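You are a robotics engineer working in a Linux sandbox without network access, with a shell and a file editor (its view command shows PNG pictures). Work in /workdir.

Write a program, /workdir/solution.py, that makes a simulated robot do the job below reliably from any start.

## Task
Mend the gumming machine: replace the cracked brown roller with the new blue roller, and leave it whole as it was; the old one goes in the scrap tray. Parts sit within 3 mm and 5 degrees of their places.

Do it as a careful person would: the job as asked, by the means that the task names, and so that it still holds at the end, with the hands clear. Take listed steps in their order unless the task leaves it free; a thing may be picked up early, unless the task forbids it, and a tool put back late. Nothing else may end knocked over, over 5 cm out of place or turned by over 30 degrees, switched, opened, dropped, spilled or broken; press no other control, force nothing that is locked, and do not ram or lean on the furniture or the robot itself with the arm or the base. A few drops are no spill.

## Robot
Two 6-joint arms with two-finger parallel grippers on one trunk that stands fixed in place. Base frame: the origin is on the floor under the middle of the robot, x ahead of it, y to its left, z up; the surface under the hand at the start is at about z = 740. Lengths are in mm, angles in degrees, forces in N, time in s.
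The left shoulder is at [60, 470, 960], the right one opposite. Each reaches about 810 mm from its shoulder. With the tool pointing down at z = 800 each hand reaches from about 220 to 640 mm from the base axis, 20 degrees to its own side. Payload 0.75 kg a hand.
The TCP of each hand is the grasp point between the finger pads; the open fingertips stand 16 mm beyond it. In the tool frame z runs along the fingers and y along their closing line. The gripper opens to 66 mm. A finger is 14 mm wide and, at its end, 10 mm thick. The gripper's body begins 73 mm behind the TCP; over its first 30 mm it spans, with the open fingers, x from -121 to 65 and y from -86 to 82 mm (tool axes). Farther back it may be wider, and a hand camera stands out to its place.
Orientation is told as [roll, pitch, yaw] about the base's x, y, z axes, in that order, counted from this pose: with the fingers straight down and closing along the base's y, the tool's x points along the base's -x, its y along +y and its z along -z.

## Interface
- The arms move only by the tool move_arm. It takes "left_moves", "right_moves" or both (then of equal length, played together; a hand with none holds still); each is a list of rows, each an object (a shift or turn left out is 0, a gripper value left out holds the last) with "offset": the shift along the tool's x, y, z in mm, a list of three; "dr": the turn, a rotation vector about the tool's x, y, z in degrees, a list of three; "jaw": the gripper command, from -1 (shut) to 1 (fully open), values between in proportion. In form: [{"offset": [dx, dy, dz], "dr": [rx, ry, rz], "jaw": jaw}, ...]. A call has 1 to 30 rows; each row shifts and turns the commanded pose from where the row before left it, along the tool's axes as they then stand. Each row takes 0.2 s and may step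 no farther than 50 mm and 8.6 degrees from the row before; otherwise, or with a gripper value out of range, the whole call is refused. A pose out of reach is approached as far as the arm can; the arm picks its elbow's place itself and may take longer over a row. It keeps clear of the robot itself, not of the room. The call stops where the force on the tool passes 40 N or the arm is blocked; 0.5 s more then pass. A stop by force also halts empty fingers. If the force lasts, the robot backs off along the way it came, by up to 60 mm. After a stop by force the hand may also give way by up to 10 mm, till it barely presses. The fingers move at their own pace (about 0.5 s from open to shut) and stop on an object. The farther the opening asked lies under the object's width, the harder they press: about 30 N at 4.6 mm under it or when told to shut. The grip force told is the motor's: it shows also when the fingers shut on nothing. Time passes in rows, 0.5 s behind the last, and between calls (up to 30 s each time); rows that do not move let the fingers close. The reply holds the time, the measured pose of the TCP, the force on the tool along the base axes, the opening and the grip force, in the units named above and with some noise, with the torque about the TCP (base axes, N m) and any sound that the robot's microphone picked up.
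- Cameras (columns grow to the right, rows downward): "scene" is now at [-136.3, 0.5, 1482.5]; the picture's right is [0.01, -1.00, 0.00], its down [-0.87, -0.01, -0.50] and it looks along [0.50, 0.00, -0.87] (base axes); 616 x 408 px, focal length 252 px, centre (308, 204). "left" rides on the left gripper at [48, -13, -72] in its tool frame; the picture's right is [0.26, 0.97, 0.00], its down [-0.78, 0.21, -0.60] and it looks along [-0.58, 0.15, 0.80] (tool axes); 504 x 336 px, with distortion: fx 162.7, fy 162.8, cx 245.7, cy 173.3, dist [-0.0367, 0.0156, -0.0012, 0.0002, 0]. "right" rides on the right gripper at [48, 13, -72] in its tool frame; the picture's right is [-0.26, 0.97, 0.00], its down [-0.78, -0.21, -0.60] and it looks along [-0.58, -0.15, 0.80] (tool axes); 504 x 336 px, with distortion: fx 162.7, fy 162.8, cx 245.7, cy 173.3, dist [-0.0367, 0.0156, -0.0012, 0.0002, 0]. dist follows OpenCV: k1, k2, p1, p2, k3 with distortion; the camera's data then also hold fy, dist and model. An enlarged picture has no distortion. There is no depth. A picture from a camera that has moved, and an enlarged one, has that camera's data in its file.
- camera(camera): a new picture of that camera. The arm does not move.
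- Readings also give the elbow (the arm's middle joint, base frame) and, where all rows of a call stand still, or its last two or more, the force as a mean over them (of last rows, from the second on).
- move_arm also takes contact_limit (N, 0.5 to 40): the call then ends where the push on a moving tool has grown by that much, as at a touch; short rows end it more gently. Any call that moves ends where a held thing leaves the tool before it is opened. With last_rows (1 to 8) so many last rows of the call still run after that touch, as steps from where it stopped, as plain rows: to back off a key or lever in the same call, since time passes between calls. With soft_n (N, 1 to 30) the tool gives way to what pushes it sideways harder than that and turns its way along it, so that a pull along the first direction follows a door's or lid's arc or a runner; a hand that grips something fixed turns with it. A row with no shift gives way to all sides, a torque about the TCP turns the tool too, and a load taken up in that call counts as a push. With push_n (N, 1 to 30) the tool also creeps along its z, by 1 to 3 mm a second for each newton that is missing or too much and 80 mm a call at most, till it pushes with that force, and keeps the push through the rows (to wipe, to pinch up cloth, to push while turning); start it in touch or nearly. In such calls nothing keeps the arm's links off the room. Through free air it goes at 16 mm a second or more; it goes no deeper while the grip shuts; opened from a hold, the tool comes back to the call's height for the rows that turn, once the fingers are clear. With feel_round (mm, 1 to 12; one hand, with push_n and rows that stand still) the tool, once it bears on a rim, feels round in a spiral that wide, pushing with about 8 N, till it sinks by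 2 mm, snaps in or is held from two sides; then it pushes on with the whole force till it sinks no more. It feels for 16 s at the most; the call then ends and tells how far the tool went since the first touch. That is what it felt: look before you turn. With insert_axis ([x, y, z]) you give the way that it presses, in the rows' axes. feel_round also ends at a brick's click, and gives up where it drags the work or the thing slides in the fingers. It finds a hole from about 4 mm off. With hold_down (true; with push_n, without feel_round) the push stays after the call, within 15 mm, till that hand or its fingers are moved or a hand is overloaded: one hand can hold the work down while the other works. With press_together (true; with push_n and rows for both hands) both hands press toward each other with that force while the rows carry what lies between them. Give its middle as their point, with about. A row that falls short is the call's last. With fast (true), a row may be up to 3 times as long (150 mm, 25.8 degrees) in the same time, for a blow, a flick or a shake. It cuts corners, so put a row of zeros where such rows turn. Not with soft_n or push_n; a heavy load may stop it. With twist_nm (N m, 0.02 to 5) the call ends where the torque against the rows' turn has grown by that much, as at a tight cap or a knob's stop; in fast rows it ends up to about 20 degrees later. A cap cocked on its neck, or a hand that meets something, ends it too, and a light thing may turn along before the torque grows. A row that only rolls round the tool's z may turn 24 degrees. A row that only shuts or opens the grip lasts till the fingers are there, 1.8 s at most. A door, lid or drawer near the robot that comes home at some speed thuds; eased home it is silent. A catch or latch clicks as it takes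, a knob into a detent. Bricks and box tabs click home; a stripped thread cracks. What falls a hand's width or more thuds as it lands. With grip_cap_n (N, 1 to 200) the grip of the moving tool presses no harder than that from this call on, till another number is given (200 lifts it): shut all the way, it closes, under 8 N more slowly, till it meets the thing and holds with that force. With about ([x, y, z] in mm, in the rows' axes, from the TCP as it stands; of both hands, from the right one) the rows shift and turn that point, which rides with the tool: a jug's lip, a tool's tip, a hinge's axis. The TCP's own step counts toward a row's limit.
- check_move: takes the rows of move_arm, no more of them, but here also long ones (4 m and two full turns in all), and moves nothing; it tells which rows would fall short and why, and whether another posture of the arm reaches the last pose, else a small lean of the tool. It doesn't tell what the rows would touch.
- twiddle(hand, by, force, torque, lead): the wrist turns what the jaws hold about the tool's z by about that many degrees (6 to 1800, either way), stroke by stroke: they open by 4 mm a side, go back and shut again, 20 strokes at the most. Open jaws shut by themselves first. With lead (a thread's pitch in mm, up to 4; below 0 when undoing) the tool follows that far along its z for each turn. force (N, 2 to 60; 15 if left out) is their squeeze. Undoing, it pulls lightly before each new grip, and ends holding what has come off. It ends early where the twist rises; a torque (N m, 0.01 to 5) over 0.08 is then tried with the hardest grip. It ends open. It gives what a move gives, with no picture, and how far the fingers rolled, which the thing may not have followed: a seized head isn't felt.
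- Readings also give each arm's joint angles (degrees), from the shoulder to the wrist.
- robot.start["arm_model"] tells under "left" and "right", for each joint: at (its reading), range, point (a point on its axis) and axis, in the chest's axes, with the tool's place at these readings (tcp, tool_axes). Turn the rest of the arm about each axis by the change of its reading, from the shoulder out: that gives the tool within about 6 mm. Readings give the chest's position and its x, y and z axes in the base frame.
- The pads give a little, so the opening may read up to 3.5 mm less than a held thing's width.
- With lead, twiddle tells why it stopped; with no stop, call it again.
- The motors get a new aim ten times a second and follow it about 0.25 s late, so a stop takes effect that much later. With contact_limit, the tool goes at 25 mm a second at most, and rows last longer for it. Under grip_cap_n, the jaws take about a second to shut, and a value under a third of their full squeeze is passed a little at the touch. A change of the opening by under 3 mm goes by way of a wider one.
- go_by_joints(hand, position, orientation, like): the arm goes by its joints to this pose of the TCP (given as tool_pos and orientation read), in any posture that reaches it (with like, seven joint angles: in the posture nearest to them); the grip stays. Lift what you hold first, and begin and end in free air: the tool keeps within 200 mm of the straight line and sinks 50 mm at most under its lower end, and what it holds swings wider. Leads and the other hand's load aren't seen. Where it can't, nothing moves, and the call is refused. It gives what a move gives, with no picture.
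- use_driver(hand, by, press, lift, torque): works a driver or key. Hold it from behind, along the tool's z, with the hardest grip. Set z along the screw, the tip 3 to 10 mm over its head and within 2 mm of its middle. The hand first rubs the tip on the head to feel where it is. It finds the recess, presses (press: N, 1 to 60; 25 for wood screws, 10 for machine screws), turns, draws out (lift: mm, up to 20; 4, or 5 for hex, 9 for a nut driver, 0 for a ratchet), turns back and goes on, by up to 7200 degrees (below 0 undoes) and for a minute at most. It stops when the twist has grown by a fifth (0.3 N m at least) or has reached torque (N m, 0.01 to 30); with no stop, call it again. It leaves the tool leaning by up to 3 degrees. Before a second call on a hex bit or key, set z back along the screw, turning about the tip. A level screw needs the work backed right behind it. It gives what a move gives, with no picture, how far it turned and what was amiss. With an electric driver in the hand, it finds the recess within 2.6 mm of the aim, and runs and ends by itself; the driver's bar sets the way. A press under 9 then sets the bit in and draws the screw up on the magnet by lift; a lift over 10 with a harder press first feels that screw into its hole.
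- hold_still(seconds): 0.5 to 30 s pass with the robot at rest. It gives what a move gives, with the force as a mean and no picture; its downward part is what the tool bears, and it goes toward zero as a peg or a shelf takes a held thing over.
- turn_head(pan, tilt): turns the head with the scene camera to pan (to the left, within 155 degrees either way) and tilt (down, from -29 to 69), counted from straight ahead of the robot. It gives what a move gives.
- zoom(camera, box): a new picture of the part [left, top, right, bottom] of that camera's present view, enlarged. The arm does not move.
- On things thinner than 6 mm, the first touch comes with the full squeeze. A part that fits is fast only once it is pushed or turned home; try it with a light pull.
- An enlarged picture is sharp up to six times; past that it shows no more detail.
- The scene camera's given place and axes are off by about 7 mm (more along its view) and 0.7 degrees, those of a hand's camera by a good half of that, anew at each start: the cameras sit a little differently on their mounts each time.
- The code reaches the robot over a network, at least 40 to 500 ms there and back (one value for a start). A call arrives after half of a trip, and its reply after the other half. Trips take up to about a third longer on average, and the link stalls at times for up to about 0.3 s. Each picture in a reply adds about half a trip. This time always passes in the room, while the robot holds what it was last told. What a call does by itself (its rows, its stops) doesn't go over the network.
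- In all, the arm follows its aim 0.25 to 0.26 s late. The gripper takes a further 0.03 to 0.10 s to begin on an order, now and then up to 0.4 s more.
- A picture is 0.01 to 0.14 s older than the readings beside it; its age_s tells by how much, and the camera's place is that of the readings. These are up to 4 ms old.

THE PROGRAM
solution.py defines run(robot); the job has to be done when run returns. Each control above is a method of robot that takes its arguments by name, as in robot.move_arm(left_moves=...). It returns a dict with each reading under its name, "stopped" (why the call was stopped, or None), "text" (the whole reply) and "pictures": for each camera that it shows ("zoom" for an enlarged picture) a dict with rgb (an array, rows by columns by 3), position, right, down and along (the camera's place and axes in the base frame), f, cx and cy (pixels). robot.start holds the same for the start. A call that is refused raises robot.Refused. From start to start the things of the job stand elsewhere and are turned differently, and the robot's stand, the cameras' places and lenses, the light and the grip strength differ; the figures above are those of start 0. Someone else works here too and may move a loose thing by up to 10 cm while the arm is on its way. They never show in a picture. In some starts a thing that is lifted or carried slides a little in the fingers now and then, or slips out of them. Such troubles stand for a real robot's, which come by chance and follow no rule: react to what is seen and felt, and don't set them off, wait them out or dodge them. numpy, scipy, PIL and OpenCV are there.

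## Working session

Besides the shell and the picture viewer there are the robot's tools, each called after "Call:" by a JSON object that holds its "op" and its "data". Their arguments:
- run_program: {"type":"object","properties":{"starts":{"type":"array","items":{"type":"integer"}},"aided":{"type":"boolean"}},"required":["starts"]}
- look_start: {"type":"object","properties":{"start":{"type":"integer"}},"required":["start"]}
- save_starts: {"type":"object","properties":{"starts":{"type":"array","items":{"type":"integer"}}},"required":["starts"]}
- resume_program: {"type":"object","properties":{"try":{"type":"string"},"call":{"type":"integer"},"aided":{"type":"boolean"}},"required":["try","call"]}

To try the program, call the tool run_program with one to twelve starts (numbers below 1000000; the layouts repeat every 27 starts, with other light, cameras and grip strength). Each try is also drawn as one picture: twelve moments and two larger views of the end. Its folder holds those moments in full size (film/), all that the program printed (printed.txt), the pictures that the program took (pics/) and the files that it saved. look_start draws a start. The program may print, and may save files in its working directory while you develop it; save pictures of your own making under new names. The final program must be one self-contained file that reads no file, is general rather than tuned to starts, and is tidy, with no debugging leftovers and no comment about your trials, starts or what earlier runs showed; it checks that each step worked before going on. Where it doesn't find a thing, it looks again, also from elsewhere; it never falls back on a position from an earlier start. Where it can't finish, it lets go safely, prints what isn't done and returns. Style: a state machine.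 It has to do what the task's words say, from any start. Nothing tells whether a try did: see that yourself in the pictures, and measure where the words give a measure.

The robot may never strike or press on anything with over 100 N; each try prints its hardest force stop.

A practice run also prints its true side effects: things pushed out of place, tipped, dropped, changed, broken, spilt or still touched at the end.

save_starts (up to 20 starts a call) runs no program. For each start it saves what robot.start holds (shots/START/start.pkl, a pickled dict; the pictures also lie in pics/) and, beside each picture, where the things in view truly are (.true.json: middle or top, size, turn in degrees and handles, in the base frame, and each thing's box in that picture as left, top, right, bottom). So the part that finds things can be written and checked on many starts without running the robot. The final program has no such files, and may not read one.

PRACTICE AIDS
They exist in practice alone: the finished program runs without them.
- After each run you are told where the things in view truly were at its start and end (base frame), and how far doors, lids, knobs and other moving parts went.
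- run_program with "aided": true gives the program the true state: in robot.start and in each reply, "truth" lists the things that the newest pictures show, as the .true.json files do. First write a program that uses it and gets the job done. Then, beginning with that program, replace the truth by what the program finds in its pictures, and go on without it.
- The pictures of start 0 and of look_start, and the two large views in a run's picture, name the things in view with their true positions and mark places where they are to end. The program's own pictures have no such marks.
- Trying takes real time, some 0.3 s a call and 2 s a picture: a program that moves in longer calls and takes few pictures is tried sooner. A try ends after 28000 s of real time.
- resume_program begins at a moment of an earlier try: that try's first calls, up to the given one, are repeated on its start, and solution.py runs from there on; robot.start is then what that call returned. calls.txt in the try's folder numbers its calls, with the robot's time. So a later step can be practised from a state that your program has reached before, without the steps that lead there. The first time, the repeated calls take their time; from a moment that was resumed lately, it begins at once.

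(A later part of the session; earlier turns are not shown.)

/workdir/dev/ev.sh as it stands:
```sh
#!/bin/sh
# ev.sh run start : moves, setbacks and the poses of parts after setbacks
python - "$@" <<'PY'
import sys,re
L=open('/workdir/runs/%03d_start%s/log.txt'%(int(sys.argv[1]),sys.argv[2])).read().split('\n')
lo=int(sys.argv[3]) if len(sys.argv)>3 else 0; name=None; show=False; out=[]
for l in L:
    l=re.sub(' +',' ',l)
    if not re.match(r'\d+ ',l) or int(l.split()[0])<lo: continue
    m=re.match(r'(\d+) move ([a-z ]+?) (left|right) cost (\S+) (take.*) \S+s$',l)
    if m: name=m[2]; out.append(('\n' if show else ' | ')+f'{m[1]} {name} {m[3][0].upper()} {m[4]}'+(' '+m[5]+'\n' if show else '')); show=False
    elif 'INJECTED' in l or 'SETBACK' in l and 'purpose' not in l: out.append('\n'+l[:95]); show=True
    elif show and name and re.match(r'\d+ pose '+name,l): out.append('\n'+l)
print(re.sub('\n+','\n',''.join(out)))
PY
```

Call:
{"op": "run_program", "data": {"starts": [67,68,69,70,71,72,73,81,96,98,108,87], "aided": true}}

```text
start 67: the program ran to its end; ended at 976 s after 569 calls; force stops 0; side effects: none; picture: runs/024_start67/film.png
truly, at the start (base frame, mm): new blue roller middle [388.0, 167.0, 767.0], turned -156.0 degrees; steel roller middle [452.0, -105.0, 819.0], turned -90.0 degrees; gum pipe middle [452.0, -105.0, 853.0], turned -90.0 degrees; keeper cap middle [452.0, 0.0, 874.0], turned -90.0 degrees; keeper cap middle [452.0, -210.0, 874.0], turned -90.0 degrees; cracked brown roller middle [452.0, -105.0, 786.0], turned -90.0 degrees; scrap top [454.0, -395.0, 744.0], turned -88.0 degrees; roller rest middle [412.0, 149.0, 750.0], turned -72.0 degrees; scrap tray middle [454.0, -395.0, 757.0], turned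 -88.0 degrees; head clamp bar middle [502.0, -583.0, 746.0], turned -90.0 degrees; test plate middle [377.0, -583.0, 749.0], turned -90.0 degrees; tail clamp bar middle [557.0, -605.0, 747.0], turned -90.0 degrees
truly, at the end (base frame, mm): new blue roller middle [452.0, -106.0, 786.0], turned 90.0 degrees; steel roller middle [452.0, -105.0, 818.0], turned -90.0 degrees; gum pipe middle [452.0, -104.0, 853.0], turned -90.0 degrees; keeper cap middle [452.0, 0.0, 874.0], turned -90.0 degrees; keeper cap middle [452.0, -210.0, 874.0], turned -90.0 degrees; cracked brown roller middle [451.0, -384.0, 762.0], turned -178.0 degrees; scrap top [455.0, -394.0, 744.0], turned -88.0 degrees; test plate middle [377.0, -583.0, 749.0], turned -90.0 degrees; scrap tray middle [455.0, -394.0, 757.0], turned -88.0 degrees; head clamp bar middle [502.0, -583.0, 746.0], turned -90.0 degrees
The machine is whole again with the blue roller in it, and the brown one is in the scrap tray.
calls 569 cpu 214

start 68: the program ran to its end; ended at 928 s after 548 calls; force stops 0; side effects: none; picture: runs/024_start68/film.png
truly, at the start (base frame, mm): new blue roller middle [521.0, 183.0, 758.0], turned -156.0 degrees; steel roller middle [452.0, -5.0, 819.0], turned -90.0 degrees; gum pipe middle [452.0, -5.0, 853.0], turned -90.0 degrees; keeper cap middle [452.0, 100.0, 874.0], turned -90.0 degrees; keeper cap middle [452.0, -110.0, 874.0], turned -90.0 degrees; cracked brown roller middle [452.0, -5.0, 786.0], turned -90.0 degrees; scrap top [430.0, -256.0, 744.0], turned -104.0 degrees; scrap tray middle [430.0, -256.0, 757.0], turned -104.0 degrees; roller rest middle [426.0, 291.0, 750.0], turned -75.0 degrees; test plate middle [377.0, -483.0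, 749.0], turned -90.0 degrees
truly, at the end (base frame, mm): new blue roller middle [452.0, -6.0, 786.0], turned 90.0 degrees; steel roller middle [452.0, -6.0, 818.0], turned -90.0 degrees; gum pipe middle [452.0, -4.0, 853.0], turned -90.0 degrees; keeper cap middle [452.0, 100.0, 874.0], turned -90.0 degrees; keeper cap middle [452.0, -110.0, 874.0], turned -90.0 degrees; cracked brown roller middle [430.0, -255.0, 762.0], turned -14.0 degrees; scrap top [430.0, -256.0, 744.0], turned -104.0 degrees; test plate middle [377.0, -483.0, 749.0], turned -90.0 degrees; roller rest middle [426.0, 291.0, 750.0], turned -75.0 degrees; head clamp bar middle [502.0, -483.0, 746.0], turned -90.0 degrees; scrap tray middle [430.0, -256.0, 757.0], turned -104.0 degrees; tail clamp bar middle [557.0, -505.0, 747.0], turned -90.0 degrees
The machine is whole again with the blue roller in it, and the brown one is in the scrap tray.
calls 548 cpu 168

start 69: the program ran to its end; ended at 842 s after 543 calls; force stops 0; side effects: none; picture: runs/024_start69/film.png
truly, at the start (base frame, mm): new blue roller middle [343.0, -39.0, 761.0], turned -117.0 degrees; steel roller middle [452.0, -155.0, 819.0], turned -90.0 degrees; gum pipe middle [452.0, -155.0, 853.0], turned -90.0 degrees; keeper cap middle [452.0, -50.0, 874.0], turned -90.0 degrees; keeper cap middle [452.0, -260.0, 874.0], turned -90.0 degrees; cracked brown roller middle [452.0, -155.0, 786.0], turned -90.0 degrees; scrap top [440.0, -378.0, 744.0], turned -94.0 degrees; scrap tray middle [440.0, -378.0, 757.0], turned -94.0 degrees; roller rest middle [443.0, 118.0, 750.0], turned -106.0 degrees; test plate middle [377.0, -633.0, 749.0], turned -90.0 degrees; head clamp bar middle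 [502.0, -633.0, 746.0], turned -90.0 degrees
truly, at the end (base frame, mm): new blue roller middle [452.0, -156.0, 786.0], turned -90.0 degrees; steel roller middle [452.0, -156.0, 818.0], turned -90.0 degrees; gum pipe middle [452.0, -156.0, 853.0], turned -90.0 degrees; keeper cap middle [452.0, -50.0, 874.0], turned -90.0 degrees; keeper cap middle [452.0, -260.0, 874.0], turned -90.0 degrees; cracked brown roller middle [442.0, -377.0, 762.0], turned -4.0 degrees; scrap top [441.0, -378.0, 744.0], turned -93.0 degrees; scrap tray middle [441.0, -378.0, 757.0], turned -93.0 degrees; test plate middle [379.0, -639.0, 749.0], turned -91.0 degrees; head clamp bar middle [502.0, -633.0, 746.0], turned -90.0 degrees
reach: the right cap isn't where it was
The machine is whole again with the blue roller in it, and the brown one is in the scrap tray.
calls 543 cpu 263

start 70: the program ran to its end; ended at 861 s after 528 calls; force stops 0; side effects: none; picture: runs/024_start70/film.png
truly, at the start (base frame, mm): new blue roller middle [419.0, 235.0, 770.0], turned -106.0 degrees; steel roller middle [452.0, -105.0, 819.0], turned -90.0 degrees; gum pipe middle [452.0, -105.0, 853.0], turned -90.0 degrees; keeper cap middle [452.0, 0.0, 874.0], turned -90.0 degrees; keeper cap middle [452.0, -210.0, 874.0], turned -90.0 degrees; cracked brown roller middle [452.0, -105.0, 786.0], turned -90.0 degrees; scrap top [450.0, -352.0, 744.0], turned -91.0 degrees; roller rest middle [491.0, 214.0, 750.0], turned -106.0 degrees; scrap tray middle [450.0, -352.0, 757.0], turned -91.0 degrees; test plate middle [377.0, -583.0, 749.0], turned -90.0 degrees
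truly, at the end (base frame, mm): new blue roller middle [452.0, -105.0, 786.0], turned -90.0 degrees; steel roller middle [453.0, -104.0, 818.0], turned -90.0 degrees; gum pipe middle [452.0, -105.0, 853.0], turned -90.0 degrees; keeper cap middle [452.0, 0.0, 874.0], turned -90.0 degrees; keeper cap middle [452.0, -210.0, 874.0], turned -89.0 degrees; cracked brown roller middle [447.0, -339.0, 762.0], turned 179.0 degrees; scrap top [451.0, -351.0, 744.0], turned -91.0 degrees; test plate middle [377.0, -583.0, 749.0], turned -90.0 degrees; scrap tray middle [451.0, -351.0, 757.0], turned -91.0 degrees; head clamp bar middle [502.0, -583.0, 746.0], turned -90.0 degrees
The machine is whole again with the blue roller in it, and the brown one is in the scrap tray.
calls 528 cpu 192

start 71: the program ran to its end; ended at 1024 s after 576 calls; force stops 0; side effects: none; picture: runs/024_start71/film.png
truly, at the start (base frame, mm): new blue roller middle [452.0, 314.0, 767.0], turned 175.0 degrees; steel roller middle [402.0, -5.0, 819.0], turned -90.0 degrees; gum pipe middle [402.0, -5.0, 853.0], turned -90.0 degrees; keeper cap middle [402.0, 100.0, 874.0], turned -90.0 degrees; keeper cap middle [402.0, -110.0, 874.0], turned -90.0 degrees; cracked brown roller middle [402.0, -5.0, 786.0], turned -90.0 degrees; scrap top [413.0, -282.0, 744.0], turned -90.0 degrees; roller rest middle [421.0, 308.0, 750.0], turned -96.0 degrees; scrap tray middle [413.0, -282.0, 757.0], turned -90.0 degrees
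truly, at the end (base frame, mm): new blue roller middle [401.0, -4.0, 786.0], turned 90.0 degrees; steel roller middle [402.0, -4.0, 818.0], turned -90.0 degrees; gum pipe middle [402.0, -5.0, 853.0], turned -90.0 degrees; keeper cap middle [402.0, 100.0, 874.0], turned -90.0 degrees; keeper cap middle [402.0, -110.0, 874.0], turned -90.0 degrees; cracked brown roller middle [419.0, -292.0, 762.0], turned -1.0 degrees; scrap top [416.0, -282.0, 744.0], turned -90.0 degrees; test plate middle [327.0, -483.0, 749.0], turned -90.0 degrees; head clamp bar middle [452.0, -483.0, 746.0], turned -90.0 degrees; scrap tray middle [416.0, -282.0, 757.0], turned -90.0 degrees; roller rest middle [421.0, 308.0, 750.0], turned -96.0 degrees; tail clamp bar middle [507.0, -505.0, 747.0], turned -90.0 degrees
The machine is whole again with the blue roller in it, and the brown one is in the scrap tray.
calls 576 cpu 213

start 72: the program ran to its end; ended at 1076 s after 580 calls; force stops 0; side effects: none; picture: runs/024_start72/film.png
truly, at the start (base frame, mm): new blue roller middle [454.0, 225.0, 767.0], turned 24.0 degrees; steel roller middle [452.0, -5.0, 819.0], turned -90.0 degrees; gum pipe middle [452.0, -5.0, 853.0], turned -90.0 degrees; keeper cap middle [452.0, 100.0, 874.0], turned -90.0 degrees; keeper cap middle [452.0, -110.0, 874.0], turned -90.0 degrees; cracked brown roller middle [452.0, -5.0, 786.0], turned -90.0 degrees; scrap top [500.0, -231.0, 744.0], turned -92.0 degrees; roller rest middle [470.0, 246.0, 750.0], turned -73.0 degrees; scrap tray middle [500.0, -231.0, 757.0], turned -92.0 degrees; test plate middle [377.0, -483.0, 749.0], turned -90.0 degrees
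truly, at the end (base frame, mm): new blue roller middle [452.0, -5.0, 786.0], turned -90.0 degrees; steel roller middle [452.0, -4.0, 818.0], turned -90.0 degrees; gum pipe middle [452.0, -5.0, 853.0], turned -90.0 degrees; keeper cap middle [452.0, 100.0, 874.0], turned -90.0 degrees; keeper cap middle [452.0, -110.0, 874.0], turned -90.0 degrees; cracked brown roller middle [497.0, -222.0, 762.0], turned 178.0 degrees; scrap top [500.0, -231.0, 744.0], turned -92.0 degrees; test plate middle [377.0, -483.0, 749.0], turned -90.0 degrees; head clamp bar middle [502.0, -483.0, 746.0], turned -90.0 degrees; roller rest middle [470.0, 246.0, 750.0], turned -73.0 degrees; tail clamp bar middle [557.0, -505.0, 747.0], turned -90.0 degrees
The machine is whole again with the blue roller in it, and the brown one is in the scrap tray.
calls 580 cpu 247

start 73: the program ran to its end; ended at 915 s after 529 calls; force stops 0; side effects: none; picture: runs/024_start73/film.png
truly, at the start (base frame, mm): new blue roller middle [367.0, 178.0, 770.0], turned -74.0 degrees; steel roller middle [452.0, -105.0, 819.0], turned -90.0 degrees; gum pipe middle [452.0, -105.0, 853.0], turned -90.0 degrees; keeper cap middle [452.0, 0.0, 874.0], turned -90.0 degrees; keeper cap middle [452.0, -210.0, 874.0], turned -90.0 degrees; cracked brown roller middle [452.0, -105.0, 786.0], turned -90.0 degrees; scrap top [441.0, -331.0, 744.0], turned -90.0 degrees; scrap tray middle [441.0, -331.0, 757.0], turned -90.0 degrees; roller rest middle [440.0, 198.0, 750.0], turned -74.0 degrees; test plate middle [377.0, -583.0, 749.0], turned -90.0 degrees; head clamp bar middle [502.0, -583.0, 746.0], turned -90.0 degrees; leaflet middle [744.0, -149.0, 873.0], turned -82.0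 degrees; tail clamp bar middle [557.0, -605.0, 747.0], turned -90.0 degrees
truly, at the end (base frame, mm): new blue roller middle [452.0, -105.0, 786.0], turned 90.0 degrees; steel roller middle [452.0, -105.0, 819.0], turned -90.0 degrees; gum pipe middle [452.0, -104.0, 853.0], turned -90.0 degrees; keeper cap middle [452.0, 0.0, 874.0], turned -90.0 degrees; keeper cap middle [452.0, -210.0, 874.0], turned -90.0 degrees; cracked brown roller middle [443.0, -341.0, 762.0], turned 0.0 degrees; scrap top [441.0, -331.0, 744.0], turned -90.0 degrees; test plate middle [377.0, -583.0, 749.0], turned -90.0 degrees; scrap tray middle [441.0, -331.0, 757.0], turned -90.0 degrees; head clamp bar middle [502.0, -583.0, 746.0], turned -90.0 degrees
The machine is whole again with the blue roller in it, and the brown one is in the scrap tray.
calls 529 cpu 195

start 81: the program ran to its end; ended at 927 s after 621 calls; force stops 0; side effects: none; picture: runs/024_start81/film.png
truly, at the start (base frame, mm): new blue roller middle [527.0, 152.0, 770.0], turned -99.0 degrees; steel roller middle [552.0, -155.0, 819.0], turned -90.0 degrees; gum pipe middle [552.0, -155.0, 853.0], turned -90.0 degrees; keeper cap middle [552.0, -50.0, 874.0], turned -90.0 degrees; keeper cap middle [552.0, -260.0, 874.0], turned -90.0 degrees; cracked brown roller middle [552.0, -155.0, 786.0], turned -90.0 degrees; scrap top [560.0, -373.0, 744.0], turned -95.0 degrees; scrap tray middle [560.0, -373.0, 757.0], turned -95.0 degrees
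truly, at the end (base frame, mm): new blue roller middle [552.0, -154.0, 786.0], turned -90.0 degrees; steel roller middle [552.0, -154.0, 818.0], turned -90.0 degrees; gum pipe middle [552.0, -155.0, 853.0], turned -90.0 degrees; keeper cap middle [552.0, -50.0, 874.0], turned -90.0 degrees; keeper cap middle [552.0, -260.0, 874.0], turned -90.0 degrees; cracked brown roller middle [559.0, -361.0, 762.0], turned 175.0 degrees; scrap top [562.0, -373.0, 744.0], turned -95.0 degrees; test plate middle [477.0, -633.0, 749.0], turned -90.0 degrees
The machine is whole again with the blue roller in it, and the brown one is in the scrap tray.
calls 621 cpu 239

start 96: the program ran to its end; ended at 1138 s after 569 calls; force stops 0; side effects: none; picture: runs/024_start96/film.png
truly, at the start (base frame, mm): new blue roller middle [343.0, -39.0, 761.0], turned -117.0 degrees; steel roller middle [452.0, -155.0, 819.0], turned -90.0 degrees; gum pipe middle [452.0, -155.0, 853.0], turned -90.0 degrees; keeper cap middle [452.0, -50.0, 874.0], turned -90.0 degrees; keeper cap middle [452.0, -260.0, 874.0], turned -90.0 degrees; cracked brown roller middle [452.0, -155.0, 786.0], turned -90.0 degrees; scrap top [440.0, -378.0, 744.0], turned -94.0 degrees; scrap tray middle [440.0, -378.0, 757.0], turned -94.0 degrees; roller rest middle [443.0, 118.0, 750.0], turned -106.0 degrees; test plate middle [377.0, -633.0, 749.0], turned -90.0 degrees; head clamp bar middle [502.0, -633.0, 746.0], turned -90.0 degrees; tail clamp bar middle [557.0, -655.0, 747.0], turned -90.0 degrees
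truly, at the end (base frame, mm): new blue roller middle [452.0, -155.0, 786.0], turned -90.0 degrees; steel roller middle [452.0, -155.0, 818.0], turned -90.0 degrees; gum pipe middle [452.0, -156.0, 853.0], turned -90.0 degrees; keeper cap middle [452.0, -50.0, 874.0], turned -91.0 degrees; keeper cap middle [452.0, -260.0, 874.0], turned -90.0 degrees; cracked brown roller middle [441.0, -386.0, 762.0], turned -3.0 degrees; scrap top [440.0, -378.0, 744.0], turned -94.0 degrees; scrap tray middle [440.0, -378.0, 757.0], turned -94.0 degrees; test plate middle [378.0, -636.0, 749.0], turned -90.0 degrees; head clamp bar middle [502.0, -633.0, 746.0], turned -90.0 degrees
The machine is whole again with the blue roller in it, and the brown one is in the scrap tray.
calls 569 cpu 267

start 98: the program ran to its end; ended at 1062 s after 662 calls; force stops 0; side effects: none; picture: runs/024_start98/film.png
truly, at the start (base frame, mm): new blue roller middle [452.0, 314.0, 767.0], turned 175.0 degrees; steel roller middle [402.0, -5.0, 819.0], turned -90.0 degrees; gum pipe middle [402.0, -5.0, 853.0], turned -90.0 degrees; keeper cap middle [402.0, 100.0, 874.0], turned -90.0 degrees; keeper cap middle [402.0, -110.0, 874.0], turned -90.0 degrees; cracked brown roller middle [402.0, -5.0, 786.0], turned -90.0 degrees; scrap top [413.0, -282.0, 744.0], turned -90.0 degrees; roller rest middle [421.0, 308.0, 750.0], turned -96.0 degrees; scrap tray middle [413.0, -282.0, 757.0], turned -90.0 degrees; leaflet middle [710.0, 47.0, 873.0], turned -81.0 degrees
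truly, at the end (base frame, mm): new blue roller middle [403.0, -5.0, 786.0], turned 90.0 degrees; steel roller middle [296.0, -21.0, 755.0], turned -89.0 degrees; gum pipe middle [337.0, -8.0, 754.0], turned -89.0 degrees; keeper cap middle [283.0, 145.0, 752.0], turned -61.0 degrees; keeper cap middle [322.0, -185.0, 752.0], turned -90.0 degrees; cracked brown roller middle [410.0, -267.0, 762.0], turned 179.0 degrees; scrap top [414.0, -282.0, 744.0], turned -90.0 degrees; test plate middle [327.0, -483.0, 749.0], turned -90.0 degrees; head clamp bar middle [452.0, -483.0, 746.0], turned -90.0 degrees; scrap tray middle [414.0, -282.0, 757.0], turned -90.0 degrees; roller rest middle [421.0, 308.0, 750.0], turned -96.0 degrees; tail clamp bar middle [507.0, -505.0, 747.0], turned -90.0 degrees
lift: stopped in row 2 (left hand): the held thing left the tool; the commanded pose is now the measured one
grasp: the steel roller isn't between the fingers
grasp: the steel roller isn't between the fingers
grasp: the steel roller isn't between the fingers
grasp: the steel roller isn't between the fingers
grasp: the steel roller isn't between the fingers
choose: no way is free to go on with the steel roller
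choose: no way is free to go on with the steel roller
choose: no way is free to go on with the steel roller
choose: no way is free to go on with the steel roller
choose: no way is free to go on with the steel roller
choose: no way is free to go on with the steel roller
choose: no way is free to go on with the steel roller
choose: no way is free to go on with the steel roller
choose: no way is free to go on with the steel roller
choose: no way is free to go on with the steel roller
choose: no way is free to go on with the steel roller
choose: no way is free to go on with the steel roller
choose: no way is free to go on with the steel roller
choose: no way is free to go on with the steel roller
Not done: the steel roller, the pipe, the left cap, the right cap
calls 662 cpu 315

start 108: the program ran to its end; ended at 860 s after 576 calls; force stops 0; side effects: none; picture: runs/024_start108/film.png
truly, at the start (base frame, mm): new blue roller middle [527.0, 152.0, 770.0], turned -99.0 degrees; steel roller middle [552.0, -155.0, 819.0], turned -90.0 degrees; gum pipe middle [552.0, -155.0, 853.0], turned -90.0 degrees; keeper cap middle [552.0, -50.0, 874.0], turned -90.0 degrees; keeper cap middle [552.0, -260.0, 874.0], turned -90.0 degrees; cracked brown roller middle [552.0, -155.0, 786.0], turned -90.0 degrees; scrap top [560.0, -373.0, 744.0], turned -95.0 degrees; roller rest middle [601.0, 141.0, 750.0], turned -99.0 degrees; scrap tray middle [560.0, -373.0, 757.0], turned -95.0 degrees
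truly, at the end (base frame, mm): new blue roller middle [552.0, -155.0, 786.0], turned -90.0 degrees; steel roller middle [552.0, -154.0, 818.0], turned -90.0 degrees; gum pipe middle [552.0, -155.0, 853.0], turned -90.0 degrees; keeper cap middle [552.0, -51.0, 874.0], turned -90.0 degrees; keeper cap middle [552.0, -260.0, 874.0], turned -90.0 degrees; cracked brown roller middle [558.0, -379.0, 762.0], turned 175.0 degrees; scrap top [562.0, -372.0, 744.0], turned -95.0 degrees; test plate middle [477.0, -633.0, 749.0], turned -90.0 degrees
The machine is whole again with the blue roller in it, and the brown one is in the scrap tray.
calls 576 cpu 234

start 87: the program ran to its end; ended at 840 s after 603 calls; force stops 0; side effects: none; picture: runs/024_start87/film.png
truly, at the start (base frame, mm): new blue roller middle [363.0, 107.0, 758.0], turned -107.0 degrees; steel roller middle [452.0, -5.0, 819.0], turned -90.0 degrees; gum pipe middle [452.0, -5.0, 853.0], turned -90.0 degrees; keeper cap middle [452.0, 100.0, 874.0], turned -90.0 degrees; keeper cap middle [452.0, -110.0, 874.0], turned -90.0 degrees; cracked brown roller middle [452.0, -5.0, 786.0], turned -90.0 degrees; scrap top [446.0, -234.0, 744.0], turned -96.0 degrees; scrap tray middle [446.0, -234.0, 757.0], turned -96.0 degrees; roller rest middle [423.0, 299.0, 750.0], turned -83.0 degrees
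truly, at the end (base frame, mm): new blue roller middle [452.0, -6.0, 786.0], turned 90.0 degrees; steel roller middle [452.0, -6.0, 818.0], turned -90.0 degrees; gum pipe middle [452.0, -5.0, 853.0], turned -90.0 degrees; keeper cap middle [452.0, 100.0, 874.0], turned -89.0 degrees; keeper cap middle [452.0, -110.0, 874.0], turned -90.0 degrees; cracked brown roller middle [444.0, -231.0, 762.0], turned 174.0 degrees; scrap top [447.0, -233.0, 744.0], turned -96.0 degrees; test plate middle [377.0, -483.0, 749.0], turned -90.0 degrees; head clamp bar middle [502.0, -483.0, 746.0], turned -90.0 degrees; roller rest middle [423.0, 299.0, 750.0], turned -83.0 degrees; scrap tray middle [447.0, -233.0, 757.0], turned -96.0 degrees
The machine is whole again with the blue roller in it, and the brown one is in the scrap tray.
calls 603 cpu 197
```

```bash
cd /workdir/dev; ./ev.sh 24 98 | head -34 | cut -c1-220; ./ev.sh 24 69 | cut -c1-260; grep -E "move right cap" ../runs/024_start{69,96}/log.txt | cut -c1-200
```

```text
 | 18 left cap L 3.5 | 54 right cap R 2.0 | 91 pipe L 6.8
113 SETBACK stopped in row 2 (left hand): the held thing left the tool; the commanded pose is n
120 pose pipe [ 34.3 -474.7 32.1] 11.4 err[ 34.3 -474.7 -80.9 11. ] tilt 17/0
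120 steel roller R 11.3 take [ 0. 1.9 84.7 90.4 -0. 8. ] put [-100. -13.1 20.7 90. 0.1 8. ]
 | 176 brown roller R 2.9 | 236 blue roller L 2.6 | 376 steel roller R 2.6
395 SETBACK the steel roller isn't between the fingers
402 pose steel roller [-96.8 -16.4 17. ] 1.9 err[-6.8 -0.4 2. 1.4]
402 steel roller R 2.2 take [-96.8 -14.4 22.6 91.9 -0.2 6.5] put [ 0. 1.9 84.7 90.4 -0. 8. ]
 | 412 steel roller R 6.4
428 SETBACK the steel roller isn't between the fingers
435 pose steel roller [-88.2 -15.2 11. ] 0.7 err[ 1.8 0.8 -4. 0.2]
435 steel roller L 7.7 take [-88.2 -17.2 16.6 -89.3 0.1 -6.2] put [ 0. -1.9 84.7 -89.6 -0. -8. ]
 | 441 steel roller R 11.6 | 448 steel roller R 3.6
464 SETBACK the steel roller isn't between the fingers
471 pose steel roller [-89.4 -15.2 7.7] 0.6 err[ 0.6 -0.2 -7.3 0.2]
471 steel roller L 17.7 take [-89.5 28.5 15.8 90.6 0. -4.7] put [ 0. 44.1 84.5 90.4 0. -8. ]
488 SETBACK the steel roller isn't between the fingers
495 pose steel roller [-90.1 -13.7 8.1] 2.4 err[ 1.9 1.3 -6.9 1. ]
495 steel roller L 16.5 take [-91.4 24.1 16. -87.6 0.3 -4.6] put [ -0. 38.1 84.7 -89.6 -0. -8. ]
 | 503 steel roller R 11.4
600 SETBACK the steel roller isn't between the fingers
607 pose steel roller [-92.7 -15.7 15.1] 1.8 err[13.3 0.3 0.1 0.3]
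607 SETBACK no way is free to go on with the steel roller
611 pose steel roller [-93.1 -15.5 15.1] 2.0 err[12.9 0.5 0.1 0.5]
611 SETBACK no way is free to go on with the steel roller
615 pose steel roller [-93.1 -15.3 15.1] 2.0 err[12.9 0.7 0.1 0.6]
615 SETBACK no way is free to go on with the steel roller
619 pose steel roller [-93.1 -15.2 15.1] 2.0 err[12.9 0.8 0.1 0.6]
619 SETBACK no way is free to go on with the steel roller
623 pose steel roller [-93.1 -15.1 15.1] 2.0 err[12.9 0.9 0.1 0.6]
623 SETBACK no way is free to go on with the steel roller
628 pose steel roller [-93.1 -15. 15.1] 2.0 err[12.9 1. 0.1 0.6]
628 SETBACK no way is free to go on with the steel roller
632 pose steel roller [-93.1 -15. 15.1] 2.0 err[12.9 1. 0.1 0.6]
 | 18 left cap R 5.0 | 55 right cap R 5.7 | 89 pipe R 7.9 | 129 steel roller R 14.8 | 177 brown roller R 2.2 | 248 blue roller R 5.4 | 327 steel roller R 3.5 | 387 pipe R 2.2 | 443 left cap R 0.4 | 489 right cap R 1.5
495 SETBACK the right cap isn't where it was
503 pose right cap [ -41.6 -311.4 12. ] -0.0 err[ 0.4 -0.4 0. -0.2]
503 right cap R 0.5 take [ -41.6 -310.7 30.8 90. 0.1 16. ] put [ 0. -104.3 152.8 90.2 -0. 16. ]

../runs/024_start69/log.txt:55  move right cap right cost 5.7 take [   0.  -103.1  152.2   90.2   -0.     8. ] put [-140.  -313.1   30.2   90.     0.     8. ] 7.7s
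../runs/024_start69/log.txt:489  move right cap right cost 1.5 take [-139.9 -312.9   30.2   89.9    0.     8. ] put [   0.  -103.1  152.2   90.2   -0.     8. ] 0.1s
../runs/024_start69/log.txt:503  move right cap right cost 0.5 take [ -41.6 -310.7   30.8   90.     0.1   16. ] put [   0.  -104.3  152.8   90.2   -0.    16. ] 0.1s
../runs/024_start96/log.txt:58  move right cap right cost 5.0 take [  -0.  -104.3  152.8   88.8   -0.    16. ] put [-110.  -314.3   30.8   90.    -0.3   16. ] 8.1s
../runs/024_start96/log.txt:530  move right cap right cost 1.1 take [-110.9 -312.9   30.8   90.2   -0.4   16. ] put [  -0.  -104.3  152.8   88.8   -0.    16. ] 0.1s
```

View /workdir/runs/024_start98/film.png

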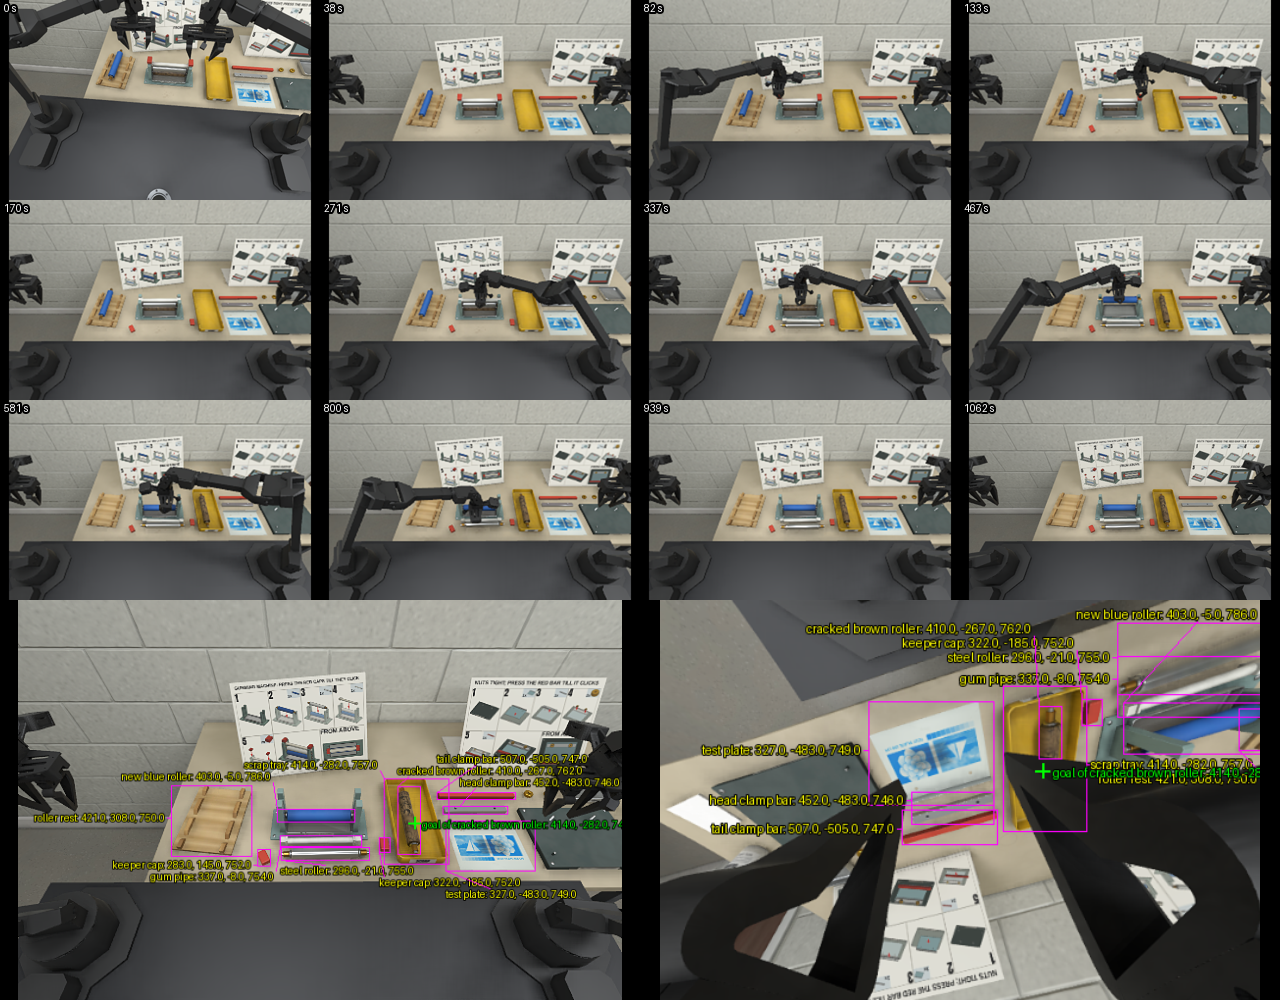

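```bash
cd /workdir/dev; grep -E "^(11[0-9]|120) " /workdir/runs/024_start98/log.txt | cut -c1-170 | awk '!/fit/ || /sc 0\.[5-9]/' | head -50;  grep -E "^(11[0-9]|120) " /workdir/runs/024_start98/log.txt | grep fit | awk '{print $1}' | uniq -c; ls /workdir/runs/024_start98/pics | grep -E "^1(1[5-9]|2[0-9])_.*png"
```

```text
110     creep [  0.3  -1.1 126.9] miss [ 0.7 -1.  -1.9 -0.1  0.4 -0.1] lift 3.1 op 17.2
111     creep [  0.2  -0.9 131. ] miss [ 0.4 -0.8 -2.  -0.2  0.2 -0.1] lift 2.5 op 17.2
112     creep [ -0.1  -0.7 138.3] miss [ 0.3 -0.7  1.5  0.2  0.6 -0.1] lift 2.3 op 18.2
113 STOP stopped in row 2 (left hand): the held thing left the tool; the commanded pose is now the measured one
113 SETBACK stopped in row 2 (left hand): the held thing left the tool; the commanded pose is now the measured one
113 RECOVER ('pipe', 'left')
117 SURVEY 
119   fit [44] tray sc 0.74 tra0.76/65 x [ 0.  0. -0.] err[ 0.3 -1.1 -0.4] 0.4s
119   fit [45] rest sc 0.73 res0.74/159 x [ 0. -0.  0.] err[  0.2  -0.1 -10.   -0.5] 0.5s
119   fit [46] blue roller sc 0.62 blu0.69/17 bra0.62/7 x [-0.  -0.1  0. ] err[-0.6 -0.  -0.9 -0.1] 0.4s
120   fit [47] pipe sc 0.57 pip0.58/167 x [  2.9  -1.1  -1.6  16.2 -24.8   7.9] err[  53.5 -486.1 -105.6   10.9] tilt 29/0 0.4s
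120   fit [48] pipe sc 0.53 pip0.53/166 x [ 0.7 19.1 -3.6 10.5 -5.1 -1.5] err[  53.8 -465.9 -106.     6.3] tilt 51/0 0.4s
120   fit [49] pipe sc 0.77 pip0.78/136 x [ 5.1 -4.6  0.8  0.8  7.2 15.7] err[  54.6 -489.6 -107.     9.5] tilt 52/0 0.4s
120   fit [50] pipe sc 0.56 pip0.56/171 x [ 0.5 -5.7  2.3 -9.7 -1.6 12.6] err[  52.8 -490.7 -104.5    9.6] tilt 87/0 0.4s
120   fit [71] pipe sc 0.57 pip0.58/166 x [  2.9  -1.2  -1.6  16.1 -24.8   7.9] err[  53.5 -486.2 -105.6   10.9] tilt 29/0 0.4s
120   fit [72] pipe sc 0.54 pip0.54/166 x [ 1.  -2.8 -2.3  8.1 -6.4 -1.2] err[  52.9 -487.8 -104.9    4.8] tilt 52/0 0.4s
120   fit [73] pipe sc 0.77 pip0.78/136 x [ 5.  -3.7  0.8  0.8  7.2 16.4] err[  54.6 -488.7 -107.    10. ] tilt 52/0 0.4s
120   fit [74] pipe sc 0.55 pip0.55/172 x [ 0.9 -6.1  2.5 -9.6 -0.3 12.1] err[  53.  -491.1 -104.9    9.3] tilt 88/0 0.4s
120   fit [85] pipe sc 0.53 pip0.54/140 x [ 2.9 -0.8 -0.   1.2  6.6 24.5] err[   5.6 -445.7  -45.1   15.5] tilt 51/0 0.4s
120   fit [97] pipe sc 0.58 pip0.59/137 x [ 0.2 -0.4  0.3  0.1  5.6  0.2] err[  34.2 -472.6  -80.    11. ] tilt 51/0 0.3s
120   fit [101] pipe sc 0.58 pip0.59/137 x [ 0.1 -0.4  0.3  0.1  5.6  0.1] err[  34.2 -472.6  -80.    11. ] tilt 51/0 0.3s
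120   fit [103] pipe sc 0.55 pip0.56/168 x [ -0.4  -2.    0.3   0.1 -11.    0.3] err[  34.3 -474.7  -80.9   11. ] tilt 17/0 0.4s
120   fit [105] pipe sc 0.59 pip0.60/137 x [ 0.1 -0.6  0.3  0.1  5.6  0.3] err[  34.7 -473.2  -80.7   10.8] tilt 51/0 0.4s
120   fit [107] pipe sc 0.52 pip0.53/167 x [ -0.9  -2.4   0.5  -0.3 -10.2   0.1] err[  33.9 -475.2  -80.8   10.7] tilt 16/0 0.4s
120   fit [109] pipe sc 0.59 pip0.60/137 x [ 0.1 -0.6  0.3  0.1  5.6  0.3] err[  34.7 -473.1  -80.7   10.8] tilt 51/0 0.3s
120   fit [111] left cap sc 0.61 lef0.71/12 x [-0. -0.  0.] err[-0.4  0.1  0.  -0.3] 0.2s
120   fit [112] right cap sc 0.53 rig0.62/12 x [-0.2  0.  -0. ] err[-0.3 -0.7  0.  -0.4] 0.2s
120   pose brown roller [ 0.  0. 46.] 0.4 err[0. 0. 0. 0.]
120   pose steel roller [ 0.  0. 79.] 0.4 err[0. 0. 0. 0.]
120   pose tray [  11.3 -278.1    0. ] -90.0 err[ 0.3 -1.1 -0.4]
120   pose rest [ 19.2 312.9   0. ] -6.1 err[  0.2  -0.1 -10.   -0.5]
120   pose blue roller [ 49.4 319.   26.1] 85.4 err[-0.6 -0.  -0.9 -0.1]
120   pose pipe [  34.3 -474.7   32.1] 11.4 err[  34.3 -474.7  -80.9   11. ] tilt 17/0
120   pose left cap [-119.4  150.1   12. ] 29.2 err[-0.4  0.1  0.  -0.3]
120   pose right cap [ -80.3 -180.7   12. ] 0.1 err[-0.3 -0.7  0.  -0.4]
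120 CHOOSE 
120  move steel roller right cost 11.3 take [ 0.   1.9 84.7 90.4 -0.   8. ] put [-100.   -13.1   20.7   90.     0.1    8. ] 6.6s
120 REACH ('steel roller', 'right')
      3 119
     66 120
115_zoom.png
119_zoom.png
```

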